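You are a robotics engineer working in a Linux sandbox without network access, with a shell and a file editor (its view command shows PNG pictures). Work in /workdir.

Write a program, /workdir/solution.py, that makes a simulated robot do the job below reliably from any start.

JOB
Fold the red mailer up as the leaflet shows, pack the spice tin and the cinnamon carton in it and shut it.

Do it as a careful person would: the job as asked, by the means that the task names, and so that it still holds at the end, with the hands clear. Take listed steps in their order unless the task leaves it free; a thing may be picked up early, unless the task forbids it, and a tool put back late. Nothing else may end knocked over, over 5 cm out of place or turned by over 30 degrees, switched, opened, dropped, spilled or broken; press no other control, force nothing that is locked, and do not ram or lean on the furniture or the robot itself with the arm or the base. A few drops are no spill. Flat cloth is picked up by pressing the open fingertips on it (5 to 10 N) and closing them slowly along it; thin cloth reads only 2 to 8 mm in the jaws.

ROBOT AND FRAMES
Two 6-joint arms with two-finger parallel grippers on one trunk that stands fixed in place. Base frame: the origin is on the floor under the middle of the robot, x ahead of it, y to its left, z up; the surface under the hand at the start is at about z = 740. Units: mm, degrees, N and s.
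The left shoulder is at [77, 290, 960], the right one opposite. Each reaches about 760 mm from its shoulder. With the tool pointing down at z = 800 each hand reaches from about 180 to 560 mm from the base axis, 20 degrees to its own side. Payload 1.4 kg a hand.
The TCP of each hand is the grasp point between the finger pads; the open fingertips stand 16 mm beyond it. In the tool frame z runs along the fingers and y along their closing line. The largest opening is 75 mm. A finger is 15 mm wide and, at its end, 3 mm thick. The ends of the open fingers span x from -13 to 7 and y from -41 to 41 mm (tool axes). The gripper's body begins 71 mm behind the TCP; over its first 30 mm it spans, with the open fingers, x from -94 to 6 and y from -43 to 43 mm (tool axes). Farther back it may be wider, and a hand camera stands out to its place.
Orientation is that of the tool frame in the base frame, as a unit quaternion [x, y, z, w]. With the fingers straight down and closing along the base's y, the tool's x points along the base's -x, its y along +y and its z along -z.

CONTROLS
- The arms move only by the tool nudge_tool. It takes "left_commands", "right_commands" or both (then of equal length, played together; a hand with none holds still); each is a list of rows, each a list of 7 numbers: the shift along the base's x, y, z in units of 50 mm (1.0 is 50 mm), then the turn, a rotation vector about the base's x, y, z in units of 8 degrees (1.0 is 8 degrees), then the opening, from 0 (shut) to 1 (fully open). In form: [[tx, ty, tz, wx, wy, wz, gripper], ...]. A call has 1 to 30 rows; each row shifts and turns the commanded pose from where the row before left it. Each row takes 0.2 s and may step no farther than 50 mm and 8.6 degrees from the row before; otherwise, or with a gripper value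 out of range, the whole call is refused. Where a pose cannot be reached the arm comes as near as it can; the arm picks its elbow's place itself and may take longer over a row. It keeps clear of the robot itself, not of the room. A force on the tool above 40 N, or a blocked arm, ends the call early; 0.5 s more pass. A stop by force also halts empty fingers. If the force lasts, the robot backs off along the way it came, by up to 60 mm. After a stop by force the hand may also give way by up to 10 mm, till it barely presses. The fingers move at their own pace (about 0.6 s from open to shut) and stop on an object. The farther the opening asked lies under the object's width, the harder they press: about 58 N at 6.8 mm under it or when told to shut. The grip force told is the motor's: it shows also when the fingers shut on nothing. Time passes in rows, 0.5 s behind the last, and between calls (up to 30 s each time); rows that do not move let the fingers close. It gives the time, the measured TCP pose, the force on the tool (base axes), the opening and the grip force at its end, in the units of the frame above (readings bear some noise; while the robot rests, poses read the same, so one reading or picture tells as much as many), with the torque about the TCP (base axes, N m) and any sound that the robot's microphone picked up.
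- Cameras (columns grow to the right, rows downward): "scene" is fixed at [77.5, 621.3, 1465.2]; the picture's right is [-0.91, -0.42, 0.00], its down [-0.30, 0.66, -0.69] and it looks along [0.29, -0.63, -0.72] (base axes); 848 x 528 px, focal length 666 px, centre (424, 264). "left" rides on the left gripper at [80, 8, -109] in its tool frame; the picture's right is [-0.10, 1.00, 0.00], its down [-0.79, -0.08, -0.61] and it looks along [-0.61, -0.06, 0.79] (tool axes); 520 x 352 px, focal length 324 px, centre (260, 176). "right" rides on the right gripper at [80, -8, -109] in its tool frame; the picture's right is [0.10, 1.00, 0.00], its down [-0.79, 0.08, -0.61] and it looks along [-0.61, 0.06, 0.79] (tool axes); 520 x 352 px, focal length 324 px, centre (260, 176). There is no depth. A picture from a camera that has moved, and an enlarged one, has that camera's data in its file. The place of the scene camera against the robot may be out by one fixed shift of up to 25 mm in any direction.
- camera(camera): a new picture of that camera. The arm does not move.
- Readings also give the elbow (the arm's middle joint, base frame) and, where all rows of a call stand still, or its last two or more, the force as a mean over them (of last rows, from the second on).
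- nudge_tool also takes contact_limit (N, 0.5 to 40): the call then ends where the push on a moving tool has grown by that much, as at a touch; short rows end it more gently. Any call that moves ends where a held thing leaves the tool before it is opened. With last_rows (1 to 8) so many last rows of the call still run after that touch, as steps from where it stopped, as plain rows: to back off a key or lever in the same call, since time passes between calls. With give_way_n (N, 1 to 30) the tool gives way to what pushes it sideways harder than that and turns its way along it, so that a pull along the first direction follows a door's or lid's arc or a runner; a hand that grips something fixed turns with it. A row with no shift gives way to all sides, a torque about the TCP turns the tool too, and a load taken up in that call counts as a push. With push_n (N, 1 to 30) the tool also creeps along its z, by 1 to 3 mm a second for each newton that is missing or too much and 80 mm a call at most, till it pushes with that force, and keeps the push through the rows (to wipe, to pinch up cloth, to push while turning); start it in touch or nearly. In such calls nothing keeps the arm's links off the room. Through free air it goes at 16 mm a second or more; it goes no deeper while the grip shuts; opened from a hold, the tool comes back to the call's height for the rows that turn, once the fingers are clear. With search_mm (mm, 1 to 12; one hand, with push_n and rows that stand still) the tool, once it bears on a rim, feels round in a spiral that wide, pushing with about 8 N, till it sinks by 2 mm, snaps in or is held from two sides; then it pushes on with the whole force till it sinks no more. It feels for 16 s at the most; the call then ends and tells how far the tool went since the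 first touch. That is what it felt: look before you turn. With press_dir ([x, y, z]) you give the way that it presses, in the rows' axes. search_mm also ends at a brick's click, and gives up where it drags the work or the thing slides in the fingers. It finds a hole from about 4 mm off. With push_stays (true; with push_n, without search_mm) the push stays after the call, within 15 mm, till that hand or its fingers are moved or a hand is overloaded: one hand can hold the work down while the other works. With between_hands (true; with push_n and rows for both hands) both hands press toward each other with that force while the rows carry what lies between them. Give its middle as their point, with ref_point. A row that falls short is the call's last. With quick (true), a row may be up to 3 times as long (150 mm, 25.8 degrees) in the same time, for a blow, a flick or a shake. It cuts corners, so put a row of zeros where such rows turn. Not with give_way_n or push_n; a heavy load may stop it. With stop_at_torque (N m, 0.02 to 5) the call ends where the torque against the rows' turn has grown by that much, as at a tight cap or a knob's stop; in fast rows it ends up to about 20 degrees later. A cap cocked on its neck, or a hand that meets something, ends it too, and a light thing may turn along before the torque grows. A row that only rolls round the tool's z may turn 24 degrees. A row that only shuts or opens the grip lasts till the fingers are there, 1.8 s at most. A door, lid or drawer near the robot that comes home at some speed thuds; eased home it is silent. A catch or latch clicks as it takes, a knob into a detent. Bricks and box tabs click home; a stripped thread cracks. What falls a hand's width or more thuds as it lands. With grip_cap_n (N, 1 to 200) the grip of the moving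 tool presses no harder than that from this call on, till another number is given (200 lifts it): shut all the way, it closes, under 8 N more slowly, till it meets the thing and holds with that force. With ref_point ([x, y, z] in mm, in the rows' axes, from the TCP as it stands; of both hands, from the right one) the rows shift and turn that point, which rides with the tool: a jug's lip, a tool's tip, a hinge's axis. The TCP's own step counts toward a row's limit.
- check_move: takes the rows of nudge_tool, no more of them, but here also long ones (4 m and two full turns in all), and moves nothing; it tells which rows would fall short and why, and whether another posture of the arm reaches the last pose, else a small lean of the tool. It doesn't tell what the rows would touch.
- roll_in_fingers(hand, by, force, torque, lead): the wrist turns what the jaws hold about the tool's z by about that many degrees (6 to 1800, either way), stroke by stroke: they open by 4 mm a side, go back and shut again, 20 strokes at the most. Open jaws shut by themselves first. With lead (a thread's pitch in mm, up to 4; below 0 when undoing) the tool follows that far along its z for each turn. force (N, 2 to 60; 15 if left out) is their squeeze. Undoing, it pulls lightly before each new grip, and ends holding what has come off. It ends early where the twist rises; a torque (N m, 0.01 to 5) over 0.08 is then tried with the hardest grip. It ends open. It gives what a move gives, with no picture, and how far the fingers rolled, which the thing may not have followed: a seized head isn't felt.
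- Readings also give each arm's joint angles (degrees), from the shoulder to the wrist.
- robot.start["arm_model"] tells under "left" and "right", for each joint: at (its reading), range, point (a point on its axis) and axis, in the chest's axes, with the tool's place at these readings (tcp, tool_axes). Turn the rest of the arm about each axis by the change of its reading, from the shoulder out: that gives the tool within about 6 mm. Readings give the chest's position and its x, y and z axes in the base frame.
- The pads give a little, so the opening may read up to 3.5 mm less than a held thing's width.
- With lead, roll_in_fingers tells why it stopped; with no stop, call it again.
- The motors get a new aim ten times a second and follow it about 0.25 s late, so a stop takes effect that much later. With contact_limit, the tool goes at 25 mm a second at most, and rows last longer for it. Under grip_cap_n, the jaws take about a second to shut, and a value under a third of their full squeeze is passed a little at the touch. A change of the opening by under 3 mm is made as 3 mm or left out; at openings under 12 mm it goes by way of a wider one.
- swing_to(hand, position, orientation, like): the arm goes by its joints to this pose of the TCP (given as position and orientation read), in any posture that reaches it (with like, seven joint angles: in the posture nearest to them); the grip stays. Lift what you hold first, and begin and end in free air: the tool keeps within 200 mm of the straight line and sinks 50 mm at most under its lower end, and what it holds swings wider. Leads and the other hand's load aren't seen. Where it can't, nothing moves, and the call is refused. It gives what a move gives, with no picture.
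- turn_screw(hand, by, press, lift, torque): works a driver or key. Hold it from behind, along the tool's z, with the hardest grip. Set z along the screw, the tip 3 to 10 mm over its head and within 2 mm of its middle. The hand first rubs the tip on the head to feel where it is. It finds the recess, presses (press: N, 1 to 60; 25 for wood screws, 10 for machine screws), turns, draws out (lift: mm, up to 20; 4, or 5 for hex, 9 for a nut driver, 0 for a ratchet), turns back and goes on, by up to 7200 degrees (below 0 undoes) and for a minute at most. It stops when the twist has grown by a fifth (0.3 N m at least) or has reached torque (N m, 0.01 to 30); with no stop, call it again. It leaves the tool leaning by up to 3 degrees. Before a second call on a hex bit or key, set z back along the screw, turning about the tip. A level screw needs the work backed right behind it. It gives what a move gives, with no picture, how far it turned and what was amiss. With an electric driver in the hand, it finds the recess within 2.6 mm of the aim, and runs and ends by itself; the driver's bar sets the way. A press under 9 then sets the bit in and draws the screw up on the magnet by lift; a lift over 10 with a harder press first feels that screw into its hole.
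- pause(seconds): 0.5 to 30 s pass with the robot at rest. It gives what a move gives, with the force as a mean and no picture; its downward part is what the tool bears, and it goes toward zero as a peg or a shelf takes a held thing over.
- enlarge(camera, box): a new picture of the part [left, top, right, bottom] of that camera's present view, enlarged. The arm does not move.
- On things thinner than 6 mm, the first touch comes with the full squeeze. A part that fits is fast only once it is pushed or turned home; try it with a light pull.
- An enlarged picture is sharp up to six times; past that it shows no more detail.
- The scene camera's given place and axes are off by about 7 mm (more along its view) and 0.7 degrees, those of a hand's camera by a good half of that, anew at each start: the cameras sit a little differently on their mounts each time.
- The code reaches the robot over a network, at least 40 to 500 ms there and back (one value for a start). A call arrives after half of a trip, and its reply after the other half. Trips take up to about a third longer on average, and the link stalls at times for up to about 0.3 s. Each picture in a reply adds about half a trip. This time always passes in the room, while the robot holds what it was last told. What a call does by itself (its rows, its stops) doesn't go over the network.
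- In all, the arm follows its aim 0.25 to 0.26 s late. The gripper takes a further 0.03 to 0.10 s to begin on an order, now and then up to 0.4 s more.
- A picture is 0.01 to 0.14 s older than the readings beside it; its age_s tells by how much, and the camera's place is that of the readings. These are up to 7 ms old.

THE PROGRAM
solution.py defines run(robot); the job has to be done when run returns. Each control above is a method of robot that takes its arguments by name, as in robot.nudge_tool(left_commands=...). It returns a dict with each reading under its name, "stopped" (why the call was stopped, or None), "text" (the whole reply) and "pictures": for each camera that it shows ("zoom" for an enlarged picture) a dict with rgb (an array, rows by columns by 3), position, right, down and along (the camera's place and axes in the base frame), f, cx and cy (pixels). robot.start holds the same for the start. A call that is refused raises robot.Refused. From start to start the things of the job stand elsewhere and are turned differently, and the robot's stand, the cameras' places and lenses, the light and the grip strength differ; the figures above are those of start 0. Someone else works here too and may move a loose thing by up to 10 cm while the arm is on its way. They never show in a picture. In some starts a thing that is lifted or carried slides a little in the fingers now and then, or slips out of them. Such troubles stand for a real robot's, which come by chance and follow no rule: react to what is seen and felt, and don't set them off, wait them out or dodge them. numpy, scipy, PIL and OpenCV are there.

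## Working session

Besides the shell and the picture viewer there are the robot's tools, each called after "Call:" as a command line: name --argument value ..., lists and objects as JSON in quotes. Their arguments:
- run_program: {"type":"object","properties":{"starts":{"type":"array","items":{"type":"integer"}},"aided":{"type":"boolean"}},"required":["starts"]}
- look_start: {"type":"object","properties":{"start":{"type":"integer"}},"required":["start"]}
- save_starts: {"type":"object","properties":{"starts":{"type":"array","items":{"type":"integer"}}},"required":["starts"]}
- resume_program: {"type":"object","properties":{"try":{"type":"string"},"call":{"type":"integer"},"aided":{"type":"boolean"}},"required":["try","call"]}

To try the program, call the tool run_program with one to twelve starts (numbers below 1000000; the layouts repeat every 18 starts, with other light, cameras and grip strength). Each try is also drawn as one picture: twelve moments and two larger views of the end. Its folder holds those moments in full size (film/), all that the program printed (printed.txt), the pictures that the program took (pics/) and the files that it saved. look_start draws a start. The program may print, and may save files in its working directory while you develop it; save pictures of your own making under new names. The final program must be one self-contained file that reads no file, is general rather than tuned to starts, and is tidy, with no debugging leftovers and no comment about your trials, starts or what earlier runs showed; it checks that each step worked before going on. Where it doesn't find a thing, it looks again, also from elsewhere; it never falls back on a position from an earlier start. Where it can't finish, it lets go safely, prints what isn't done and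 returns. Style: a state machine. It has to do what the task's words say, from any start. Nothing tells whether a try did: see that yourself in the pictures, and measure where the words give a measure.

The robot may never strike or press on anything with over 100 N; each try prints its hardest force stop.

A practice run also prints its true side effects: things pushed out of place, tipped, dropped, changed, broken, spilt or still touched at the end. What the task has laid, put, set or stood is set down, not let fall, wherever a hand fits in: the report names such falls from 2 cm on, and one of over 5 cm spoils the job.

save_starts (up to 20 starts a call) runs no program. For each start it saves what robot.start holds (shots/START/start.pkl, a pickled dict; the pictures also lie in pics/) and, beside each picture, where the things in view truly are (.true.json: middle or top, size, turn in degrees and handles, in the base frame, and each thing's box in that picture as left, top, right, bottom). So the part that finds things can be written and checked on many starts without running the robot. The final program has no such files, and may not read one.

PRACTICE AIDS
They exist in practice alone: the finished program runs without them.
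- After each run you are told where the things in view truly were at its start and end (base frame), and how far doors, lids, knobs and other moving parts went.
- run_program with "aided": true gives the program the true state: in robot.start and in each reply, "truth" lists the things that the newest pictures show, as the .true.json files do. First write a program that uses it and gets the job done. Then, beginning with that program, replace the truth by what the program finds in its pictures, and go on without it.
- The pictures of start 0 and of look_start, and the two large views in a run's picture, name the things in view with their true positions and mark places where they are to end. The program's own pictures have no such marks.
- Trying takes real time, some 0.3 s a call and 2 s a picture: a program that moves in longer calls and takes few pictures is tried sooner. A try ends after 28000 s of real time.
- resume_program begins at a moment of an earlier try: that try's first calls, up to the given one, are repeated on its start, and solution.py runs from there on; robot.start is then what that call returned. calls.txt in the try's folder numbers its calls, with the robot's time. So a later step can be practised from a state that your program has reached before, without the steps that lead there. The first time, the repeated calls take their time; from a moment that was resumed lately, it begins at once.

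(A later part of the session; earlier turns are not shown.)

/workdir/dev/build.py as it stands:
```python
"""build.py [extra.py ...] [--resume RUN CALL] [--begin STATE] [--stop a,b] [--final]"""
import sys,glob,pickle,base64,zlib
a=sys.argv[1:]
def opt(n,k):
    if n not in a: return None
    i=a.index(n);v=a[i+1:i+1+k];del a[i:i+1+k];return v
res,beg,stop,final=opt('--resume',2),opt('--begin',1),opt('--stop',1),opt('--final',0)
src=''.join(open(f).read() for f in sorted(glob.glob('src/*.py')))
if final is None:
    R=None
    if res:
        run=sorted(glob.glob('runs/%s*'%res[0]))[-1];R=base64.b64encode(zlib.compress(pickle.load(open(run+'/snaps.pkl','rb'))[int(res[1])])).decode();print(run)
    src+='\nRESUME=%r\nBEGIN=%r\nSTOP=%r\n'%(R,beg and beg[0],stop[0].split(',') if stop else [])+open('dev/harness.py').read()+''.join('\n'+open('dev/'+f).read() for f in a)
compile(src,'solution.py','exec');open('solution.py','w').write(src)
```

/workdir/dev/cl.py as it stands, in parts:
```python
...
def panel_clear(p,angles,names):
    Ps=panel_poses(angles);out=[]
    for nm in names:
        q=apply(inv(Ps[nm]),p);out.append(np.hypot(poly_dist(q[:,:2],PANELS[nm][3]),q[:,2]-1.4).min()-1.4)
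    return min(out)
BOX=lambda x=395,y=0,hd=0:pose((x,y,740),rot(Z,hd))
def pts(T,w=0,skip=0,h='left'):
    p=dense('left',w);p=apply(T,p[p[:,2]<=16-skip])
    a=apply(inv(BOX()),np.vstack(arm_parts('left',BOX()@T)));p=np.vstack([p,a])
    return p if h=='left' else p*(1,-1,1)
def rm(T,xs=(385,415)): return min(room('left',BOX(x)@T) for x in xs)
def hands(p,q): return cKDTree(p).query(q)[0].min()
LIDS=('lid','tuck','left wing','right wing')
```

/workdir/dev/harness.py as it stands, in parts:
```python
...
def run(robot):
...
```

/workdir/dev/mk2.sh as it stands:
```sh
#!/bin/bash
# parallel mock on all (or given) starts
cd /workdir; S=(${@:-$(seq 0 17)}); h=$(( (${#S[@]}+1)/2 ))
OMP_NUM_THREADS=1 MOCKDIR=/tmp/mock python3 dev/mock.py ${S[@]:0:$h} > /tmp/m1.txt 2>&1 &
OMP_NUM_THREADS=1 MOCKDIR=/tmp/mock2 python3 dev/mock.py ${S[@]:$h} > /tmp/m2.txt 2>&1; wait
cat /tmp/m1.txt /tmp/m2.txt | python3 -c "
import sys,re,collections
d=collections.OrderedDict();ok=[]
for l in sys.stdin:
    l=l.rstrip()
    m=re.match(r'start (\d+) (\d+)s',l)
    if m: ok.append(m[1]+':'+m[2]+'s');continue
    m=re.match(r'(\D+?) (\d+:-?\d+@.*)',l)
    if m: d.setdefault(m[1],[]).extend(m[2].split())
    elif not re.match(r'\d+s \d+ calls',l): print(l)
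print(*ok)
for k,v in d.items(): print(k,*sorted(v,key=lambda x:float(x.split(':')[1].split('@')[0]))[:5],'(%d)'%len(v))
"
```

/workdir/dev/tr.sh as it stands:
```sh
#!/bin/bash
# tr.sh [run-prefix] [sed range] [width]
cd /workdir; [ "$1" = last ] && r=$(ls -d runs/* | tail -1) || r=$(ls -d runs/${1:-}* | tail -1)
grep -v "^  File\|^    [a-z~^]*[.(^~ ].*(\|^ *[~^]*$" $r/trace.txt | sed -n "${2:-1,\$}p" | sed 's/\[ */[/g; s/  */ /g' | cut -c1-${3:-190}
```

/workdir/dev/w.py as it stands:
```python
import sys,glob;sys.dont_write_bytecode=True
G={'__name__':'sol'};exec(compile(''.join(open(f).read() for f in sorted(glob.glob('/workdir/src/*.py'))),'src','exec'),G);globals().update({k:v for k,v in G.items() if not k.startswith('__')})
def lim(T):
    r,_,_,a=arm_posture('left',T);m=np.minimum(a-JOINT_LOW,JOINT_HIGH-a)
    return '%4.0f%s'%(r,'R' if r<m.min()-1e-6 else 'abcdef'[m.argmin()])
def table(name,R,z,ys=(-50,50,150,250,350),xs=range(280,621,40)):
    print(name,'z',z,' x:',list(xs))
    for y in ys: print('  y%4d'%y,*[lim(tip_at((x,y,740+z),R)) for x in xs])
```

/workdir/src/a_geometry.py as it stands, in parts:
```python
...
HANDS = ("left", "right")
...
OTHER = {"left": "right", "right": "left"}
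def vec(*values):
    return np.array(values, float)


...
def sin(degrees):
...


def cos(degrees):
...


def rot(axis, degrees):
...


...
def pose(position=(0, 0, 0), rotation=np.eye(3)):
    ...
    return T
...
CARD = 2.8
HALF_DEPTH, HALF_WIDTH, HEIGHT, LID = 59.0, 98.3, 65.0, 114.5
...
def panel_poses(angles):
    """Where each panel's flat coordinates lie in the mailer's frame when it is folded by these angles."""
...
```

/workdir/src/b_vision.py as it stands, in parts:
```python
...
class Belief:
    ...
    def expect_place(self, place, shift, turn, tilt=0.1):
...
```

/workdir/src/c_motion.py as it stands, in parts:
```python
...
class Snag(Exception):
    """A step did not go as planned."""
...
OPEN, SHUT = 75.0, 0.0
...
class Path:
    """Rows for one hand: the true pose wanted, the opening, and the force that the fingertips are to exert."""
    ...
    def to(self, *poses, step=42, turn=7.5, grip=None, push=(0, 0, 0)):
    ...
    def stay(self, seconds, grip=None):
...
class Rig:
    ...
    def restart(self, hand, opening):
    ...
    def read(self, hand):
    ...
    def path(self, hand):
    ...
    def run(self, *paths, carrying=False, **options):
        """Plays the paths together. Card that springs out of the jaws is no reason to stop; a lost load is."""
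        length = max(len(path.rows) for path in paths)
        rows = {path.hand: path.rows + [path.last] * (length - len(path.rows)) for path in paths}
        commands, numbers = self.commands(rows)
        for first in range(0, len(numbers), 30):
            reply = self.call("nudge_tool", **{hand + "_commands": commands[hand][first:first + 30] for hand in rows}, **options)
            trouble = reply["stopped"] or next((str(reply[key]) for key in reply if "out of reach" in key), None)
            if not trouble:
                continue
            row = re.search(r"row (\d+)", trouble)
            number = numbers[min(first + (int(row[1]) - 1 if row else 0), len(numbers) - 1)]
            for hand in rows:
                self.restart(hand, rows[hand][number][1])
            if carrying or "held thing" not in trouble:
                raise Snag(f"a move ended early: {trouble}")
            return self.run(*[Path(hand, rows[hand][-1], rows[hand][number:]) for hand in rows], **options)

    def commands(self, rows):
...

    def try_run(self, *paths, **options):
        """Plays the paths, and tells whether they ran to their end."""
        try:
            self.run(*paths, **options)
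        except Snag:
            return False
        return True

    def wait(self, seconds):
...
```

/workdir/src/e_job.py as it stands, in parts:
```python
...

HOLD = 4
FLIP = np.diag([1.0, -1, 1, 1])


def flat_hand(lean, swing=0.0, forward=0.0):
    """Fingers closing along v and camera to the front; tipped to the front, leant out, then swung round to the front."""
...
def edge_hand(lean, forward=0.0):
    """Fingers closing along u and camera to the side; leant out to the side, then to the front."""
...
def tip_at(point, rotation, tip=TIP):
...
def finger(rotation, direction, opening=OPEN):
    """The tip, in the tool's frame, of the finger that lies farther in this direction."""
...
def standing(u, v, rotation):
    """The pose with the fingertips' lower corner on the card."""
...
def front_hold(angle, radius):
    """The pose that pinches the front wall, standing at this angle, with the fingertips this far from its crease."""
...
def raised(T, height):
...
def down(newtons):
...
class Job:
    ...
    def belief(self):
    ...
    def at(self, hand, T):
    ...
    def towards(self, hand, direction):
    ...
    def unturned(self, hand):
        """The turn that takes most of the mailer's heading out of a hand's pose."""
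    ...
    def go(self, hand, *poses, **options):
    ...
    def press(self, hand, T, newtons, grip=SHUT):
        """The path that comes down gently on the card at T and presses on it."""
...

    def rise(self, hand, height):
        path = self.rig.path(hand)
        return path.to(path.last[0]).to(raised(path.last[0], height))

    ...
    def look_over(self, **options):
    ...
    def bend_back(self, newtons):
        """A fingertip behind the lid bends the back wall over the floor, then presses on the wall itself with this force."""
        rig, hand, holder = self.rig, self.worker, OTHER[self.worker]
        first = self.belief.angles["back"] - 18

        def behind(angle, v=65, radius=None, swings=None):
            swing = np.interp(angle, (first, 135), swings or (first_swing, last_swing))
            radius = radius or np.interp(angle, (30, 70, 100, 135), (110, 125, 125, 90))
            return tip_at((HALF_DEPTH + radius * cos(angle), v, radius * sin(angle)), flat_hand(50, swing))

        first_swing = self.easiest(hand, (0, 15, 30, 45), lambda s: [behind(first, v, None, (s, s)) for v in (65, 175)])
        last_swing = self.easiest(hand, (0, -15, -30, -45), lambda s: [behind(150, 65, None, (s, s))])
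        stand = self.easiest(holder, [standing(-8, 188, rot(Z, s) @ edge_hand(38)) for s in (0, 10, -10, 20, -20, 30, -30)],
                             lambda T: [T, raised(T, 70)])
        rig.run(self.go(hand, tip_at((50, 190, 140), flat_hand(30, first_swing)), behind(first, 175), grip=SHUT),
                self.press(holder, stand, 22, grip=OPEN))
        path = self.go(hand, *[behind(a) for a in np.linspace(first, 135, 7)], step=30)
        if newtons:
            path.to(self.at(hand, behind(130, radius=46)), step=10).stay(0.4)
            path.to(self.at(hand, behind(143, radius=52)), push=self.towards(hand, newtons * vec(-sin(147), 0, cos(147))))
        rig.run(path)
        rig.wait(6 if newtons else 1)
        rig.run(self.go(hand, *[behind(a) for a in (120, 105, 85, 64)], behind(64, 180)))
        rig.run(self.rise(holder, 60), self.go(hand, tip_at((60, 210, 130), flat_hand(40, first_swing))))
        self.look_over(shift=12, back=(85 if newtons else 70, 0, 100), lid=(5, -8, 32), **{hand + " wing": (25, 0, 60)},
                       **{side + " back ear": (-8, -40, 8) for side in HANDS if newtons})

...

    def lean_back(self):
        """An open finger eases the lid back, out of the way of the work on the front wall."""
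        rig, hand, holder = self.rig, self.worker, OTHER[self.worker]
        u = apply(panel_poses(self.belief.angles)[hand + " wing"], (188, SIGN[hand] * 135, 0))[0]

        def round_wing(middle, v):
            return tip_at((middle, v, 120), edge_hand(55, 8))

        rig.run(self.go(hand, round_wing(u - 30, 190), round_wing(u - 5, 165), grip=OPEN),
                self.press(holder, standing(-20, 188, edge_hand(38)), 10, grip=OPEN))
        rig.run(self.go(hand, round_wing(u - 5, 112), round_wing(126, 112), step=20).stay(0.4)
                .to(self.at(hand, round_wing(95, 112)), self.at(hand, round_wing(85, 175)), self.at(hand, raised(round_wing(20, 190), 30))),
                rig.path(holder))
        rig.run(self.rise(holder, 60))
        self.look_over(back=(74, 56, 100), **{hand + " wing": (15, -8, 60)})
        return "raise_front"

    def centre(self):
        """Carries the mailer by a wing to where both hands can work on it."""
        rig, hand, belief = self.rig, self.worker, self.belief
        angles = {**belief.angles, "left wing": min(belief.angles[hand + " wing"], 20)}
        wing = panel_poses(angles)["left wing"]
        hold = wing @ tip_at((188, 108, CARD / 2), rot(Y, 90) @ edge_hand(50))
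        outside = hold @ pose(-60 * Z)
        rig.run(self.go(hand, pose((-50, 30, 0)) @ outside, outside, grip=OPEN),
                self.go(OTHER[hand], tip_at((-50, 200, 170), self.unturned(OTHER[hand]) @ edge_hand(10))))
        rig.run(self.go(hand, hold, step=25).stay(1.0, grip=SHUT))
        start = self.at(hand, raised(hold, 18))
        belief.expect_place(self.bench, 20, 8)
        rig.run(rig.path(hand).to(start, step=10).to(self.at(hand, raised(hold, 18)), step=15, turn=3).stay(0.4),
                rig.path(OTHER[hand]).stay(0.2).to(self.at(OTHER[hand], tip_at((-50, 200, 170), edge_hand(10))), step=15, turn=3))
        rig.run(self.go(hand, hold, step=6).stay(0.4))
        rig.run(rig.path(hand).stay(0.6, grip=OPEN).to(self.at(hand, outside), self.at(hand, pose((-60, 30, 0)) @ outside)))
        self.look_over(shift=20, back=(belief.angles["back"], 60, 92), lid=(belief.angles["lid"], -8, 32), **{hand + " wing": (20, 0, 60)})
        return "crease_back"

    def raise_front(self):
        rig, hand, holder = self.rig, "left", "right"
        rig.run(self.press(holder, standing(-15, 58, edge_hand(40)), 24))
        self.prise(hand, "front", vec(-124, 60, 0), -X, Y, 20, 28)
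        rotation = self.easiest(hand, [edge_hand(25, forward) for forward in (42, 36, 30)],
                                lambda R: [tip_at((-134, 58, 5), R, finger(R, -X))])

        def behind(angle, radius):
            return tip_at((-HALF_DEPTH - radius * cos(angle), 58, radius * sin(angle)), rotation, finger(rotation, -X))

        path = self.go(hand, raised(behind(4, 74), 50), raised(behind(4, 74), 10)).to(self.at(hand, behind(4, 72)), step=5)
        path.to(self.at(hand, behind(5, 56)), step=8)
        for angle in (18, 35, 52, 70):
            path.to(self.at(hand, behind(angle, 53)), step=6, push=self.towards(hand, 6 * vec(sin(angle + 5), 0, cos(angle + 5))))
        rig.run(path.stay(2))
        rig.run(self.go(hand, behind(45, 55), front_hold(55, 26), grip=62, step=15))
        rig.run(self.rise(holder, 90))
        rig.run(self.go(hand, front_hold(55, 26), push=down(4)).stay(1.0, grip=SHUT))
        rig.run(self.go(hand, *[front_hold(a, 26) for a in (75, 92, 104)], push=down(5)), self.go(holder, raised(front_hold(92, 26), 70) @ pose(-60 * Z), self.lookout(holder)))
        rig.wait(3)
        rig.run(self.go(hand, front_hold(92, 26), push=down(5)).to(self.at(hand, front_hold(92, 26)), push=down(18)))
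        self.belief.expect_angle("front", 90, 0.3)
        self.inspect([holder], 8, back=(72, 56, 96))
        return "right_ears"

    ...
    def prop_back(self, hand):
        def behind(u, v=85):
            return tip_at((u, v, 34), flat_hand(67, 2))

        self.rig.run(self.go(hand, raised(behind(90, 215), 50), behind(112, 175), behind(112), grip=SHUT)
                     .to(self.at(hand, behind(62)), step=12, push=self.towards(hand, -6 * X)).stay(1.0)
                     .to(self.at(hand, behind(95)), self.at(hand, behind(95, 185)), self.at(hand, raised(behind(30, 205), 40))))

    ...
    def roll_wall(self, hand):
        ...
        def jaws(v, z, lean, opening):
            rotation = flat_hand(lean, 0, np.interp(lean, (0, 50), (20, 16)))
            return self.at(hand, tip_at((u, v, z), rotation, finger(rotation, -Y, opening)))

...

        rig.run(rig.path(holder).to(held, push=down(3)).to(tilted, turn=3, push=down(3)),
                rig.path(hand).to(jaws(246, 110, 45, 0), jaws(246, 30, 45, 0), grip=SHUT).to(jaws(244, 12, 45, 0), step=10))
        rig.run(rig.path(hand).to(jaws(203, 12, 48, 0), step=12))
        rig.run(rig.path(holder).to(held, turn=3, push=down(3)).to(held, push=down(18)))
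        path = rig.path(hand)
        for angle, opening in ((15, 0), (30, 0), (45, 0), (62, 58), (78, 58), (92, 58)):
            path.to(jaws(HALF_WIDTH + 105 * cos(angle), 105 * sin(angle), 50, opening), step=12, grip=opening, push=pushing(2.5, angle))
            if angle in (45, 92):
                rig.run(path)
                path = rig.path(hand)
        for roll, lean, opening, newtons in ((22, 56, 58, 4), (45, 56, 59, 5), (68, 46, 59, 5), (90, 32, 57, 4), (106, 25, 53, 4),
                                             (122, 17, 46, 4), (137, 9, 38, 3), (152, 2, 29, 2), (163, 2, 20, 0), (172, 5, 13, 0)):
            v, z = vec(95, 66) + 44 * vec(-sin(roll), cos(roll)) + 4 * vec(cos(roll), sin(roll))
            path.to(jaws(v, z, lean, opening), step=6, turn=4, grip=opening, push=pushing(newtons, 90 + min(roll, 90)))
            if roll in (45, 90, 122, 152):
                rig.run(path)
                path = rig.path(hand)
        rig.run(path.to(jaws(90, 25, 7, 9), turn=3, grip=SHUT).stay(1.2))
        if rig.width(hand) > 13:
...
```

```bash
cd /workdir; python3 - <<'E'
import re
s=open('src/e_job.py').read()
s=s.replace('''    def rise(self, hand, height):''','''    def braced(self, path):
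        """Plays one hand's path while the other, which holds the mailer down, counters its sideways push."""
        T, opening, force = self.rig.row[OTHER[path.hand]]
        rows = [(T, opening, force * Z - push * (1, 1, 0)) for _, _, push in path.rows]
        self.rig.run(path, Path(OTHER[path.hand], rows[-1], rows))

    def rise(self, hand, height):''')
s=s.replace('''        for angle in (18, 35, 52, 70):
            path.to(self.at(hand, behind(angle, 53)), step=6, push=self.towards(hand, 6 * vec(sin(angle + 5), 0, cos(angle + 5))))
        rig.run(path.stay(2))
        rig.run(self.go(hand, behind(45, 55), front_hold(55, 26), grip=62, step=15))
        rig.run(self.rise(holder, 90))
        rig.run(self.go(hand, front_hold(55, 26), push=down(4)).stay(1.0, grip=SHUT))
        rig.run(self.go(hand, *[front_hold(a, 26) for a in (75, 92, 104)], push=down(5)),''','''        for angle in (18, 35, 52, 70, 84, 96):
            path.to(self.at(hand, behind(angle, np.interp(angle, (18, 60), (53, 48)))), step=6,
                    push=self.towards(hand, min(4 + angle / 9, 9) * vec(sin(angle), 0, cos(angle))))
        self.braced(path.stay(1.6))
        self.braced(self.go(hand, behind(70, 50), behind(45, 52), front_hold(70, 28), grip=66, step=12))
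        rig.run(self.rise(holder, 90))
        rig.run(self.go(hand, front_hold(70, 26), push=down(4)).stay(1.0, grip=SHUT))
        rig.run(self.go(hand, *[front_hold(a, 26) for a in (92, 104)], push=down(5)),''')
s=s.replace('''        rig.run(path)
        rig.wait(6 if newtons else 1)
        rig.run(self.go(hand, *[behind(a) for a in (120, 105, 85, 64)], behind(64, 180)))''','''        self.braced(path)
        rig.wait(6 if newtons else 1)
        self.braced(self.go(hand, *[behind(a) for a in (120, 105, 85, 64)], behind(64, 180)))''')
open('src/e_job.py','w').write(s)
E
python3 dev/build.py --resume 039_start0 53
```

```text
runs/039_start0
```

Call:
resume_program --try "039_start0" --call 14 --aided true

```text
start 0: the program ran to its end; ended at 34 s after 3 calls; force stops 0; side effects: parcel is still touched; parcel back is still touched; parcel right side is still touched; picture: runs/040_start0/film.png
truly, at the start (base frame, mm): red mailer middle [329.0, -13.0, 741.0], turned -80.0 degrees; spice tin middle [394.0, 370.0, 750.0], turned -121.0 degrees; red mailer inside top [333.0, -12.0, 743.0], turned -80.0 degrees; cinnamon carton middle [460.0, -387.0, 750.0], turned -71.0 degrees; red mailer left outer wall middle [307.0, 116.0, 741.0], turned to -0.0 degrees (shut 90.0, open 0.0); red mailer left wall top middle [301.0, 152.0, 741.0], turned to 0.0 degrees (shut 90.0, open 0.0); red mailer left inner wall middle [295.0, 186.0, 741.0], turned to 0.0 degrees (shut 90.0, open 0.0); red mailer left back ear middle [398.0, 122.0, 741.0], turned to 0.0 degrees (shut 90.0, open 0.0); red mailer left front ear middle [220.0, 92.0, 741.0], turned to -0.0 degrees (shut 90.0, open 0.0); red mailer right outer wall middle [351.0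, -142.0, 741.0], turned to -0.0 degrees (shut 90.0, open 0.0); red mailer right front ear middle [260.0, -148.0, 741.0], turned to -0.0 degrees (shut 90.0, open 0.0); red mailer right wall top middle [357.0, -177.0, 741.0], turned to 0.0 degrees (shut 90.0, open 0.0); red mailer right inner wall middle [363.0, -212.0, 741.0], turned to 0.0 degrees (shut 90.0, open 0.0); red mailer front wall middle [239.0, -28.0, 741.0], turned to 0.0 degrees (shut 90.0, open 0.0); red mailer back wall middle [420.0, 2.0, 741.0], turned to -0.0 degrees (shut 90.0, open 0.0); red mailer right back ear middle [438.0, -117.0, 741.0], turned to 0.0 degrees (shut 90.0, open 0.0)
truly, at the end (base frame, mm): red mailer middle [330.0, -12.0, 741.0], turned -80.0 degrees; spice tin middle [394.0, 370.0, 750.0], turned -121.0 degrees; red mailer inside top [334.0, -11.0, 743.0], turned -80.0 degrees; red mailer back wall middle [421.0, 4.0, 741.0], turned to -0.0 degrees (shut 90.0, open 0.0); red mailer lid middle [509.0, 19.0, 741.0], turned to 0.1 degrees (shut 90.0, open 0.0); red mailer front wall middle [240.0, -27.0, 742.0], turned to 0.1 degrees (shut 90.0, open 0.0); red mailer left back ear middle [399.0, 123.0, 742.0], turned to 0.2 degrees (shut 90.0, open 0.0); red mailer left outer wall middle [308.0, 117.0, 742.0], turned to 0.1 degrees (shut 90.0, open 0.0); red mailer left lid wing middle [491.0, 128.0, 745.0], turned to 8.4 degrees (shut 90.0, open 0.0); red mailer left front ear middle [221.0, 93.0, 742.0], turned to 0.0 degrees (shut 90.0, open 0.0); red mailer left wall top middle [302.0, 153.0, 742.0], turned to -0.0 degrees (shut 90.0, open 0.0); red mailer right back ear middle [440.0, -116.0, 742.0], turned to 0.1 degrees (shut 90.0, open 0.0); red mailer right lid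 wing middle [529.0, -90.0, 742.0], turned to 0.2 degrees (shut 90.0, open 0.0); red mailer right outer wall middle [353.0, -141.0, 741.0], turned to -0.0 degrees (shut 90.0, open 0.0); red mailer tuck flap middle [594.0, 34.0, 742.0], turned to 0.2 degrees (shut 90.0, open 0.0); red mailer left inner wall middle [296.0, 188.0, 742.0], turned to -0.0 degrees (shut 90.0, open 0.0)
truly, parts that move: red mailer left outer wall turns from 90 (shut) to 0 (open) degrees: -0 at the start, -0 to 0.1 on the way, 0.1 at the end; red mailer left wall top turns from 90 (shut) to 0 (open) degrees: 0 at the start, 0 to 0 on the way, -0 at the end; red mailer left inner wall turns from 90 (shut) to 0 (open) degrees: 0 at the start, 0 to 0 on the way, -0 at the end; red mailer left back ear turns from 90 (shut) to 0 (open) degrees: 0 at the start, 0 to 0.2 on the way, 0.2 at the end; red mailer left front ear turns from 90 (shut) to 0 (open) degrees: -0 at the start, -0 to -0 on the way, 0 at the end; red mailer right outer wall turns from 90 (shut) to 0 (open) degrees: -0 at the start, -0 to -0 on the way, -0 at the end; red mailer right front ear turns from 90 (shut) to 0 (open) degrees: -0 at the start, -0 to -0 on the way, 0 at the end; red mailer right wall top turns from 90 (shut) to 0 (open) degrees: 0 at the start, 0 to 0 on the way, 0 at the end
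<run_path>.Snag: bad fit in ['step', 'raise_front', 'prise', 'inspect', 'fit_dbg']
```

Call:
resume_program --try "039_start0" --call 53 --aided true

```text
start 0: the program ran to its end; ended at 341 s after 78 calls; force stops 0; side effects: none; picture: runs/041_start0/film.png
truly, at the start (base frame, mm): red mailer middle [329.0, -13.0, 741.0], turned -80.0 degrees; spice tin middle [394.0, 370.0, 750.0], turned -121.0 degrees; red mailer inside top [333.0, -12.0, 743.0], turned -80.0 degrees; cinnamon carton middle [460.0, -387.0, 750.0], turned -71.0 degrees; red mailer left outer wall middle [307.0, 116.0, 741.0], turned to -0.0 degrees (shut 90.0, open 0.0); red mailer left wall top middle [301.0, 152.0, 741.0], turned to 0.0 degrees (shut 90.0, open 0.0); red mailer left inner wall middle [295.0, 186.0, 741.0], turned to 0.0 degrees (shut 90.0, open 0.0); red mailer left back ear middle [398.0, 122.0, 741.0], turned to 0.0 degrees (shut 90.0, open 0.0); red mailer left front ear middle [220.0, 92.0, 741.0], turned to -0.0 degrees (shut 90.0, open 0.0); red mailer right outer wall middle [351.0, -142.0, 741.0], turned to -0.0 degrees (shut 90.0, open 0.0); red mailer right front ear middle [260.0, -148.0, 741.0], turned to -0.0 degrees (shut 90.0, open 0.0); red mailer right wall top middle [357.0, -177.0, 741.0], turned to 0.0 degrees (shut 90.0, open 0.0); red mailer right inner wall middle [363.0, -212.0, 741.0], turned to 0.0 degrees (shut 90.0, open 0.0); red mailer front wall middle [239.0, -28.0, 741.0], turned to 0.0 degrees (shut 90.0, open 0.0); red mailer back wall middle [420.0, 2.0, 741.0], turned to -0.0 degrees (shut 90.0, open 0.0); red mailer right back ear middle [438.0, -117.0, 741.0], turned to 0.0 degrees (shut 90.0,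 open 0.0)
truly, at the end (base frame, mm): red mailer middle [409.0, -18.0, 741.0], turned -89.0 degrees; spice tin middle [394.0, 370.0, 750.0], turned -121.0 degrees; red mailer inside top [413.0, -18.0, 743.0], turned -89.0 degrees; cinnamon carton middle [460.0, -387.0, 750.0], turned -71.0 degrees; red mailer right inner wall middle [410.0, -131.0, 814.0], turned to 70.8 degrees (shut 90.0, open 0.0); red mailer right wall top middle [411.0, -159.0, 795.0], turned to 29.4 degrees (shut 90.0, open 0.0); red mailer right lid wing middle [499.0, -128.0, 861.0], turned to -6.8 degrees (shut 90.0, open 0.0); red mailer left lid wing middle [479.0, 87.0, 865.0], turned to 41.3 degrees (shut 90.0, open 0.0); red mailer left inner wall middle [408.0, 110.0, 814.0], turned to 65.0 degrees (shut 90.0, open 0.0); red mailer right front ear middle [358.0, -116.0, 782.0], turned to 85.9 degrees (shut 90.0, open 0.0); red mailer right outer wall middle [411.0, -137.0, 767.0], turned to 50.5 degrees (shut 90.0, open 0.0); red mailer right back ear middle [450.0, -114.0, 778.0], turned to 87.4 degrees (shut 90.0, open 0.0); red mailer left wall top middle [408.0, 131.0, 787.0], turned to 26.3 degrees (shut 90.0, open 0.0); red mailer left outer wall middle [408.0, 105.0, 763.0], turned to 40.7 degrees (shut 90.0, open 0.0); red mailer left front ear middle [356.0, 75.0, 782.0], turned to 92.5 degrees (shut 90.0, open 0.0); red mailer left back ear middle [449.0, 79.0, 778.0], turned to 86.3 degrees (shut 90.0, open 0.0)
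truly, parts that move: red mailer left outer wall turns from 90 (shut) to 0 (open) degrees: -0 at the start, -0 to 90.9 on the way, 40.7 at the end; red mailer left wall top turns from 90 (shut) to 0 (open) degrees: 0 at the start, 0 to 51.3 on the way, 26.3 at the end; red mailer left inner wall turns from 90 (shut) to 0 (open) degrees: 0 at the start, -0.1 to 110.5 on the way, 65 at the end; red mailer left back ear turns from 90 (shut) to 0 (open) degrees: 0 at the start, -35.4 to 149.3 on the way, 86.3 at the end; red mailer left front ear turns from 90 (shut) to 0 (open) degrees: -0 at the start, -0 to 159.6 on the way, 92.5 at the end; red mailer right outer wall turns from 90 (shut) to 0 (open) degrees: -0 at the start, -0.1 to 90.6 on the way, 50.5 at the end; red mailer right front ear turns from 90 (shut) to 0 (open) degrees: -0 at the start, -0 to 148.6 on the way, 85.9 at the end; red mailer right wall top turns from 90 (shut) to 0 (open) degrees: 0 at the start, -0.7 to 57.6 on the way, 29.4 at the end
<run_path>.Snag: bad fit in ['step', 'right_wall', 'look_over', 'inspect', 'fit_dbg']
```

```bash
cd /workdir; dev/tr.sh last '11,$' 170 | grep -v "camera"
```

```text
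 62 151.6 prise l:[-91 55 62] lag[-2 2 2] F[2 -1 -1] w75 [375 8 741 3 t0] 
 fit 0.99/95 [374.6 4.1 3.2] f=11 b=71 lbe=-14 lw=19 rbe=-13
 64 158.9 braced l:[-9 61 74] lag[-13 -3 -8] F[-5 2 2] w75 r:[-22 -61 -1] lag[5 3 6] F[6 -4 24] w0 [381 9 741 0 t0] FW=101
 65 160.9 braced l:[-9 61 74] lag[-13 -3 -8] F[-6 2 1] w75 r:[-22 -61 -1] lag[5 3 6] F[6 -5 25] w0 [381 9 741 0 t0] 
 66 163.3 braced l:[-68 60 25] lag[0 -2 1] F[-3 2 2] w66 r:[-15 -59 4] lag[-1 1 2] F[-3 -3 23] w0 [382 9 741 0 t0] FW=55
 67 165.8 raise_front r:[-16 -56 93] lag[-1 -2 2] F[1 1 -3] w0 [382 9 741 0 t0] 
 68 168.6 raise_front l:[-66 62 18] lag[-1 -4 6] F[-1 0 2] w2 [375 7 741 3 t0] FW=69
 69 170.6 raise_front l:[-51 59 20] lag[-2 -1 5] F[1 0 2] w2 r:[-4 -213 159] lag[4 -2 1] F[-7 -2 -2] w0 [377 5 742 3 t0] BW=73 FW=104
 70 174.3 pause [377 5 741 3 t0] 
 71 176.2 raise_front l:[-57 61 19] lag[-1 -3 7] F[1 -2 14] w2 [377 6 742 3 t0] FW=91
 fit 0.65/83 [378.9 -1.2 2.3] f=90 b=74 lbe=-14 lw=19 rbe=-13
--- right_ears @72
 73 183.3 fold_ears r:[-38 -66 25] lag[5 -1 3] F[-2 -1 0] w0 [378 6 742 3 t0] RFE=148
 74 188.0 pause [378 6 741 3 t0] 
 75 189.8 fold_ears r:[-10 -185 49] lag[0 0 1] F[-2 2 1] w0 [378 6 742 3 t0] RFE=86
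 76 194.4 fold_ears r:[47 -68 31] lag[-5 1 -3] F[0 -1 1] w0 [378 6 742 3 t0] BW=70 RBE=152
 77 199.3 pause [378 6 742 3 t0] 
 78 201.6 fold_ears r:[10 -185 50] lag[0 0 0] F[-3 2 0] w0 [378 6 742 3 t0] RBE=89
 79 205.3 fold_ears r:[1 -216 158] lag[-1 1 2] F[5 0 1] w0 [378 6 742 3 t0] 
 fit 0.84/125 [377.8 0.3 3.2] f=91 b=71 lbe=-14 lw=19 rfe=84 rbe=82
--- left_ears @80
 81 211.3 hold_front r:[-59 -60 24] lag[1 2 2] F[0 -1 21] w2 [378 7 742 4 t0] 
 82 214.3 release_front l:[-59 64 106] lag[-3 -2 0] F[-1 1 -3] w40 [378 7 741 4 t0] 
 83 220.6 fold_ears l:[-39 64 26] lag[6 3 2] F[2 2 1] w0 [379 7 741 4 t0] LFE=159
 84 225.4 pause [379 7 741 4 t0] 
 85 227.1 fold_ears l:[-8 183 49] lag[-2 2 1] F[0 -1 -2] w0 [379 7 741 4 t0] LFE=93
 86 231.7 fold_ears l:[48 64 32] lag[-5 3 -4] F[-3 2 1] w0 [379 7 741 4 t0] BW=66 LBE=149
 87 236.4 pause [379 7 741 3 t0] 
 88 238.8 fold_ears l:[11 185 49] lag[-1 0 1] F[-4 -2 1] w0 [379 7 741 3 t0] LBE=86
 89 242.6 fold_ears l:[1 214 159] lag[-1 1 1] F[4 -1 1] w0 [379 7 741 3 t0] 
 fit 0.75/114 [378.3 -0.2 3.4] f=91 b=67 lfe=84 lbe=88 lw=19 rfe=84 rbe=82
--- left_wall @90
 91 250.0 prop_back l:[60 84 32] lag[-30 121 42] F[7 3 -1] w0 [376 8 742 5 t0] BW=92
 92 252.2 prop_back l:[33 202 75] lag[-3 3 -1] F[4 1 -2] w0 [376 8 741 5 t0] BW=89
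 93 254.5 roll_wall l:[-22 243 12] lag[0 1 0] F[0 1 2] w0 r:[-59 -62 32] lag[0 0 1] F[5 3 2] w2 [377 6 757 4 t9] ROW=9
 94 256.1 roll_wall l:[-21 205 12] lag[-1 -2 0] F[-1 3 1] w0 [378 5 757 4 t9] LIW=2 LOW=3 LWT=2
 95 258.4 roll_wall r:[-59 -60 24] lag[1 3 2] F[-1 -6 19] w2 [380 4 741 4 t0] LIW=8 LOW=14 LWT=9 ROW=0
 96 260.8 roll_wall l:[-21 170 79] lag[-1 3 -5] F[4 1 -4] w0 [380 4 741 4 t0] LIW=6 LOW=45
 97 262.9 roll_wall l:[-22 114 85] lag[0 -1 -2] F[2 4 -1] w58 [380 5 741 4 t0] BW=69 LBE=91 LIW=3 LLW=93 LOW=90 LWT=5
 98 264.9 roll_wall l:[-20 84 74] lag[-2 -1 1] F[1 4 4] w58 [380 5 741 4 t0] LBE=94 LIW=14 LLW=55 LWT=34
 99 267.1 roll_wall l:[-20 78 52] lag[-2 -3 3] F[0 3 1] w58 [380 5 741 4 t0] LBE=99 LIW=44 LWT=51
100 269.3 roll_wall l:[-20 79 43] lag[-2 -2 -4] F[-2 4 9] w45 [380 5 741 4 t0] LBE=94 LFE=106 LIW=90 LWT=32
101 271.6 roll_wall l:[-20 82 44] lag[-2 3 -16] F[-4 7 13] w34 [380 5 741 4 t0] LBE=91 LFE=93 LIW=110 LWT=23
102 274.1 roll_wall l:[-19 86 45] lag[-3 9 -21] F[-2 2 14] w33 [380 5 741 4 t0] LBE=89
103 276.3 roll_wall l:[-19 87 46] lag[-3 7 -20] F[-3 3 12] w30 [380 5 741 4 t0] LWT=21
104 278.6 roll_wall l:[-21 87 46] lag[-1 9 -20] F[-4 7 25] w29 [380 5 741 3 t0] LWT=23
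105 280.4 roll_wall l:[-21 85 48] lag[-1 11 -21] F[-3 8 25] w29 [380 5 741 3 t0] BW=70 LBE=92 LFE=101
106 282.1 roll_wall l:[-20 84 52] lag[-2 14 -24] F[-2 6 27] w32 [380 5 741 3 t0] LFE=107 LIW=108
107 283.9 roll_wall l:[-20 85 52] lag[-2 14 -23] F[-4 7 25] w32 [380 4 741 3 t0] 
108 287.0 roll_wall l:[-22 97 111] lag[0 -1 -1] F[0 -1 -3] w36 [380 5 741 3 t0] BW=72 LBE=86 LFE=93 LIW=66 LOW=52 LWT=27
--- right_wall @108
109 293.9 hold_front l:[-55 64 25] lag[-3 -6 1] F[-2 1 20] w3 [382 5 741 3 t0] LOW=40
110 297.1 release_front r:[-61 -58 105] lag[2 1 1] F[-1 0 -3] w40 [382 5 741 3 t0] 
111 301.3 roll_wall l:[-53 69 34] lag[-5 -5 -1] F[1 -1 3] w2 r:[-22 -248 10] lag[0 4 2] F[0 0 2] w0 [382 6 758 2 t9] 
112 302.9 roll_wall r:[-25 -205 8] lag[3 2 4] F[2 -3 -1] w0 [382 6 758 2 t9] 
113 305.2 roll_wall l:[-54 65 25] lag[-4 -7 1] F[-4 4 20] w3 [383 4 741 2 t0] RIW=9 ROW=10 RWT=10
114 307.6 roll_wall r:[-22 -171 75] lag[0 -2 -1] F[2 -2 -2] w0 [383 4 741 2 t0] RFE=88 RIW=7 ROW=43 RWT=8
115 309.7 roll_wall r:[-21 -111 83] lag[-1 -3 -1] F[3 -3 -1] w58 [383 4 741 2 t0] RFE=90 ROW=90
116 311.7 roll_wall r:[-22 -85 72] lag[0 2 4] F[0 -4 4] w58 [383 4 741 2 t0] RBE=94 RIW=13 RWT=38
117 313.8 roll_wall r:[-21 -80 53] lag[-1 4 2] F[-1 -2 2] w58 [383 4 741 2 t0] RBE=99 RIW=37 RWT=58
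118 315.7 roll_wall r:[-18 -81 47] lag[-4 4 -8] F[0 0 -1] w47 <stopped:stopped in row 4 (right hand): the held thing left the tool; the commanded > <stopped in row 4 (rig
119 317.4 run r:[-19 -81 41] lag[-3 3 -2] F[-1 -3 5] w46 [387 3 742 1 t0] RBE=94 RFE=90 RIW=88 RWT=38
120 319.7 roll_wall r:[-19 -84 40] lag[-3 -1 -11] F[-2 -5 10] w32 [388 4 742 0 t0] RBE=91 RIW=110 RWT=31
121 322.2 roll_wall r:[-18 -89 40] lag[-4 -5 -16] F[-1 -1 9] w27 [388 4 742 1 t0] BW=74 RIW=114
122 324.4 roll_wall r:[-18 -91 41] lag[-4 -4 -15] F[-1 -2 10] w25 [388 4 742 1 t0] RWT=33
123 326.1 roll_wall r:[-19 -90 39] lag[-3 -6 -13] F[-4 -4 20] w24 [389 4 742 1 t0] BW=76 LOW=39 RWT=38
124 327.9 roll_wall r:[-18 -90 38] lag[-4 -7 -11] F[-2 -5 19] w24 [389 4 742 1 t0] RWT=42
125 329.6 roll_wall r:[-18 -93 37] lag[-4 -5 -9] F[-2 -5 17] w23 [389 4 742 1 t0] BW=77 LOW=37 RIW=118 RWT=47
126 331.4 roll_wall r:[-18 -95 37] lag[-4 -4 -8] F[-3 -5 17] w22 [389 5 741 1 t0] RWT=51
127 334.3 roll_wall r:[-25 -97 109] lag[3 1 1] F[-2 -1 -2] w36 [389 4 742 1 t0] LOW=35 RBE=87 RFE=88 RIW=71 ROW=51 RWT=30
128 337.3 release_front l:[-23 29 141] lag[-35 29 -35] F[0 0 -2] w40 [409 -18 741 1 t0] FW=59 LLW=41 RFE=86
129 340.4 look_over l:[32 185 197] lag[-32 30 -37] F[-3 2 -2] w0 r:[-2 -215 161] lag[2 0 -1] F[-4 0 -2] w0 [409 -18 741 1 t0] LOW=41
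 fit 0.28/49 [382.6 2. 5.6] f=91 b=73 lfe=90 lbe=90 lw=19 lo=90 lt=90 li=90 rfe=90 rbe=90 ro=90 rt=90 ri=90
Traceback (most recent call last):
<run_path>.Snag: bad fit
--- end @131
```

```bash
cd /workdir; grep -A1 "^118\|^ *118" runs/041_start0/calls.txt | cut -c1-400 | head; grep -o "<stopped in row 4.*" runs/041_start0/trace.txt | cut -c1-300; cat > /tmp/c1.py <<'E'
exec(open('/workdir/dev/cl.py').read())
for u,fw in((-22,(20,16)),(-22,(26,26)),(-26,(26,26)),(-22,(30,30))):
    def jaws(v,z,lean,opening):
        R=flat_hand(lean,0,np.interp(lean,(0,50),fw));return tip_at((u,v,z),R,finger(R,-Y,opening)),opening
    P=[jaws(246,30,45,0),jaws(203,12,48,0)]+[jaws(HALF_WIDTH+105*cos(a),105*sin(a),50,o) for a,o in((15,0),(45,0),(62,58),(78,58),(92,58))]
    for roll,lean,o in((22,56,58),(45,56,59),(68,46,59),(90,32,57),(122,17,46),(152,2,29),(172,5,13)):
        v,z=vec(95,66)+44*vec(-sin(roll),cos(roll))+4*vec(cos(roll),sin(roll));P.append(jaws(v,z,lean,o))
    P+=[jaws(91,26,-20,17),jaws(78,110,0,36)]
    print(u,fw)
    print(' lid ',np.array([panel_clear(pts(T,o),{'back':90,'left wing':24},LIDS) for T,o in P]))
    print(' frnt',np.array([panel_clear(pts(T,o),{'front':92},['front']) for T,o in P]))
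    print(' room',np.array([rm(T,(375,415)) for T,o in P]))
    print(' hand',np.array([hands(pts(T,o),pts(front_hold(92,26),3,h='right')) for T,o in P]))
    print(' tabl',np.array([pts(T,o,20)[:,2].min() for T,o in P]))
E
python3 /tmp/c1.py
```

```text
118 315.7 s nudge_tool
119 317.4 s nudge_tool
<stopped in row 4 (right hand):the held thing left the tool; the commanded pose is now the measured one> [385 3 742 2 t1] RBE=95 RFE=100 RIW=74 RWT=44
-22 (20, 16)
 lid  [143. 112. 108.  67.  47.  31.  18.  12.   3.   1.  -0.  -1.  -1.  -1.  10.  15.]
 frnt [150. 109. 105.  80.  63.  51.  46.  35.  29.  28.  27.  21.  15.  13.  10.  51.]
 room [35. 35. 35. 35. 35. 35. 35. 34. 33. 35. 34. 33. 31. 32. 31. 36.]
 hand [275. 244. 233. 191. 162. 132. 107.  94.  82.  79.  78.  67.  58.  69.  29.  78.]
 tabl [ 39.  20.  35.  82.  56.  66.  68.  66.  57.  53.  52.  48.  45.  39.  41. 127.]
-22 (26, 26)
 lid  [144. 120. 112.  71.  52.  42.  32.  26.  14.   6.  10.   6.   7.   6.  21.  26.]
 frnt [150. 108. 105.  79.  63.  51.  46.  35.  27.  25.  24.  16.  10.   7.   4.  51.]
 room [26. 26. 26. 26. 25. 24. 24. 23. 23. 26. 26. 26. 26. 26. 26. 30.]
 hand [274. 243. 233. 190. 161. 132. 107.  94.  82.  79.  76.  67.  58.  69.  27.  76.]
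 tabl [ 38.  19.  34.  81.  55.  65.  67.  65.  56.  51.  51.  47.  44.  38.  39. 126.]
-26 (26, 26)
 lid  [146. 121. 114.  73.  55.  45.  35.  29.  16.  10.  14.  10.  11.  10.  25.  30.]
 frnt [149. 107. 104.  78.  61.  49.  43.  31.  24.  21.  21.  13.   6.   4.   2.  49.]
 room [24. 24. 24. 24. 24. 24. 24. 22. 22. 24. 24. 24. 24. 24. 24. 30.]
 hand [274. 243. 233. 190. 161. 132. 107.  94.  82.  79.  76.  67.  58.  69.  26.  77.]
 tabl [ 38.  19.  34.  81.  55.  65.  67.  65.  56.  51.  51.  47.  44.  38.  39. 126.]
-22 (30, 30)
 lid  [144. 122. 113.  71.  53.  45.  38.  33.  20.  13.  19.  12.  14.  13.  28.  33.]
 frnt [149. 108. 105.  79.  63.  51.  46.  34.  26.  23.  22.  14.   6.   3.   0.  51.]
 room [23. 23. 23. 21. 21. 20. 20. 19. 20. 23. 23. 23. 23. 23. 23. 25.]
 hand [274. 243. 233. 190. 161. 132. 107.  94.  82.  79.  74.  67.  58.  69.  26.  75.]
 tabl [ 37.  18.  33.  80.  54.  64.  66.  64.  55.  51.  50.  46.  43.  37.  39. 125.]
```

```bash
cd /workdir; python3 - <<'E'
s=open('src/c_motion.py').read()
s=s.replace('''            for hand in rows:
                self.restart(hand, rows[hand][number][1])
            if carrying or "held thing" not in trouble:
                raise Snag(f"a move ended early: {trouble}")
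            return self.run(*[Path(hand, rows[hand][-1], rows[hand][number:]) for hand in rows], **options)
''','''            left_to_do = {hand: rows[hand][number:] if hand in rows else [self.row[hand]] for hand in HANDS}
            for hand in HANDS:
                self.restart(hand, left_to_do[hand][0][1])
            if carrying or "held thing" not in trouble:
                raise Snag(f"a move ended early: {trouble}")
            return self.run(*[Path(hand, rest[-1], rest) for hand, rest in left_to_do.items()], **options)
''')
s=s.replace('''    def try_run(self, *paths, **options):
        """Plays the paths, and tells whether they ran to their end."""
        try:
            self.run(*paths, **options)
        except Snag:
            return False
        return True
''','''    def try_run(self, path, **options):
        """Plays a path that may well end early; the other hand then takes up its hold again."""
        hold = self.path(OTHER[path.hand]).stay(0.2)
        try:
            self.run(path, **options)
        except Snag:
            self.run(hold)
''')
open('src/c_motion.py','w').write(s)
s=open('src/e_job.py').read()
a=s.index('    def lean_back(self):');b=s.index('    def centre(self):')
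s=s[:a]+'''    def wing_hold(self, hand, **angles):
        """The pose that pinches a wing of the lid, folded as it is now but for the angles given."""
        angles = {**self.belief.angles, "wing": min(self.belief.angles[hand + " wing"], 20), **angles}
        wing = panel_poses({**angles, "left wing": angles["wing"]})["left wing"]
        return wing @ tip_at((188, 108, CARD / 2), rot(Y, 90) @ edge_hand(50))

    def take_wing(self, hand, beside):
        hold = self.wing_hold(hand)
        self.rig.run(self.go(hand, pose((-50, 30, 0)) @ hold @ pose(-60 * Z), hold @ pose(-60 * Z), grip=OPEN), beside)
        self.rig.run(self.go(hand, hold, step=25).stay(1.0, grip=SHUT))
        return hold

    def leave_wing(self, hand, hold):
        outside = hold @ pose(-60 * Z)
        self.rig.run(self.rig.path(hand).stay(0.6, grip=OPEN).to(self.at(hand, outside), self.at(hand, pose((-60, 30, 0)) @ outside)))

    def lean_back(self):
        """Straightens the raised wing and eases the lid back, both out of the way of the work on the walls."""
        rig, hand, holder = self.rig, self.worker, OTHER[self.worker]
        self.take_wing(hand, self.press(holder, standing(-20, 188, edge_hand(38)), 14, grip=OPEN))
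        rig.run(self.go(hand, self.wing_hold(hand, back=80, wing=-5), self.wing_hold(hand, back=76, wing=-28), step=15).stay(0.6)
                .to(self.at(hand, self.wing_hold(hand, back=68, wing=-3)), step=15).stay(0.4))
        self.leave_wing(hand, self.wing_hold(hand, back=68, wing=-3))
        rig.run(self.rise(holder, 60))
        self.look_over(back=(72, 56, 100), **{hand + " wing": (0, -24, 40)})
        return "raise_front"

'''+s[b:]
a=s.index('        angles = {**belief.angles, "left wing": min(belief');b=s.index('        start = self.at(hand, raised(hold, 18))')
s=s[:a]+'''        hold = self.take_wing(hand, self.go(OTHER[hand], tip_at((-50, 200, 170), self.unturned(OTHER[hand]) @ edge_hand(10))))
'''+s[b:]
s=s.replace('''        rig.run(rig.path(hand).stay(0.6, grip=OPEN).to(self.at(hand, outside), self.at(hand, pose((-60, 30, 0)) @ outside)))
        self.look_over(shift=20''','''        self.leave_wing(hand, hold)
        self.look_over(shift=20''')
s=s.replace("np.interp(lean, (0, 50), (20, 16))","22")
s=s.replace('''        rig.run(self.go(hand, front_hold(92, 26), push=down(5)).to(self.at(hand, front_hold(92, 26)), push=down(18)))
''','''        self.belief.expect_place(BENCH, 8, 3)
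        rig.run(self.go(hand, front_hold(92, 26), push=down(3), step=10).to(self.at(hand, front_hold(92, 26)), push=down(18)))
''')
s=s.replace("HOLD = 4\n","HOLD = 4\nBENCH = vec(385, 0, 0)\n")
s=s.replace("raised(behind(90, 215), 50), behind(112, 175), behind(112), grip=SHUT)","raised(behind(60, 205), 50), behind(104, 170), behind(104), grip=SHUT)")
s=s.replace("self.at(hand, behind(95, 185))","self.at(hand, behind(90, 185))")
s=s.replace('''            if angle in (45, 92):
                rig.run(path)
                path = rig.path(hand)
''','''        rig.run(path)
        path = rig.path(hand)
''')
open('src/e_job.py','w').write(s)
E
python3 dev/build.py; dev/mk2.sh 0 13 16 5;python3 dev/build.py --resume 039_start0 47
```

```text
start 0 sol.Snag: the left hand cannot reach [482. 116. 878.] in ['step', 'lean_back', 'run', 'commands', 'aims']
start 13 sol.Snag: the right hand cannot reach [ 536. -117.  880.] in ['step', 'lean_back', 'run', 'commands', 'aims']
start 16 sol.Snag: the left hand cannot reach [481. 114. 878.] in ['step', 'lean_back', 'run', 'commands', 'aims']
start 5 sol.Snag: the right hand cannot reach [ 482. -116.  878.] in ['step', 'lean_back', 'run', 'commands', 'aims']

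prise_wing/prise/try_run left reach 0:7@11 (1)
centre/take_wing left lid 0:0@33 16:0@33 (2)
centre left lid 0:0@34 16:0@34 (2)
crease_back/bend_back/braced left lid 0:0@41 16:0@41 (2)
lean_back/take_wing left lid 0:3@49 16:4@49 (2)
prise_wing/prise/try_run right reach 13:12@28 (1)
centre/take_wing right lid 13:0@50 5:0@33 (2)
centre right lid 13:0@52 5:0@34 (2)
crease_back/bend_back/braced right lid 13:0@58 5:0@41 (2)
lean_back/take_wing right lid 13:2@66 5:3@49 (2)
stand_back/bend_back left plate 16:11@24 (1)
stand_back/bend_back/braced left plate 16:7@27 (1)
runs/039_start0
```

```bash
cd /workdir; cat > /tmp/c1.py <<'E'
exec(open('/workdir/dev/cl.py').read())
def wh(back,wing,lean,pt): return panel_poses({'back':back,'left wing':wing})['left wing']@tip_at((*pt,1.4),rot(Y,90)@edge_hand(lean))
for lean,pt in((50,(188,108)),(35,(190,112)),(20,(190,116)),(70,(188,108)),(90,(188,108))):
  for x in(385,415):
    print(lean,x,*[lim(BOX(x)@wh(b,w,lean,pt)) for b,w in((88,20),(88,-5),(88,-28),(76,-28),(68,-3),(88,-18))],
      'clear',np.array([panel_clear(pts(wh(88,w,lean,pt),o),{'back':88,'left wing':w},('lid','tuck')) for w,o in((20,75),(-28,3),(0,75))]))
E
python3 /tmp/c1.py
```

```text
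50 385   48e   37d   -5d  -33d   -9d   14d clear [39. 14. 39.]
50 415   48e   31d  -24d  -38R  -19R    6d clear [39. 14. 39.]
35 385   54d   31d    5d  -26d  -17d   17d clear [24.  6. 26.]
35 415   50d   26d   -5d  -34R  -29R   10d clear [24.  6. 26.]
20 385   37d   25d   12d  -22d  -23R   18d clear [ 4. -1.  7.]
20 415   32R   18R    4d  -30R  -37R   11R clear [ 4. -1.  7.]
70 385   32e   18e  -42d  -52d    4d   -6d clear [40. 17. 40.]
70 415   31e   18e  -42d  -52d  -15d  -18d clear [40. 17. 40.]
90 385    0d  -61f  -75d  -85d  -93d  -66d clear [41. 19. 41.]
90 415    5d  -61f  -76d  -85d -102d  -75d clear [41. 19. 41.]
```

```bash
cd /workdir; python3 - <<'E'
s=open('src/e_job.py').read()
a=s.index('        rig.run(self.go(hand, self.wing_hold(hand, back=80');b=s.index('        rig.run(self.rise(holder, 60))\n        self.look_over(back=(72')
s=s[:a]+'''        straight = self.wing_hold(hand, back=95, wing=-10)
        leant = tip_at((122, 108, 118), edge_hand(55, 8))
        rig.run(self.go(hand, straight, step=15).stay(0.6).stay(0.6, grip=OPEN).to(self.at(hand, leant), step=20).stay(0.4)
                .to(self.at(hand, pose(-30 * X) @ leant), step=20))
        self.leave_wing(hand, pose(-30 * X) @ leant)
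'''+s[b:]
s=s.replace('''self.rig.path(hand).stay(0.6, grip=OPEN).to(self.at(hand, outside)''','''self.rig.path(hand).stay(0.4, grip=OPEN).to(self.at(hand, outside)''')
open('src/e_job.py','w').write(s)
E
python3 dev/build.py; dev/mk2.sh 0 13 16 5;python3 dev/build.py --resume 039_start0 47
```

```text
0:308s 13:345s 16:317s 5:311s
prise_wing/prise/try_run left reach 0:7@11 (1)
centre/take_wing left lid 0:0@33 16:0@33 (2)
centre left lid 0:0@34 16:0@34 (2)
crease_back/bend_back/braced left lid 0:0@41 16:0@41 (2)
lean_back/take_wing left lid 0:3@49 16:4@49 (2)
lean_back left lid 0:0@50 16:0@50 (2)
lean_back/leave_wing left lid 0:1@51 16:1@51 (2)
raise_front/prise hands 16:17@64 0:18@64 5:20@64 13:21@81 (4)
raise_front/prise/try_run hands 16:20@62 0:21@62 13:22@79 5:22@60 (4)
left_wall/prop_back left lid 13:5@110 5:7@93 0:9@93 16:10@93 (4)
right_wall/hold_front hands 0:24@109 13:24@126 16:24@109 (3)
right_wall/release_front hands 0:24@110 13:24@127 16:24@110 (3)
prise_wing/prise/try_run right reach 13:12@28 (1)
centre/take_wing right lid 13:0@50 5:0@33 (2)
centre right lid 13:0@52 5:0@34 (2)
crease_back/bend_back/braced right lid 13:0@58 5:0@41 (2)
lean_back/take_wing right lid 13:2@66 5:3@49 (2)
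lean_back right lid 13:0@67 5:0@50 (2)
lean_back/leave_wing right lid 5:0@51 13:1@68 (2)
stand_back/bend_back left plate 16:11@24 (1)
stand_back/bend_back/braced left plate 16:7@27 (1)
left_wall/prop_back left leaflet 16:7@93 (1)
runs/039_start0
```

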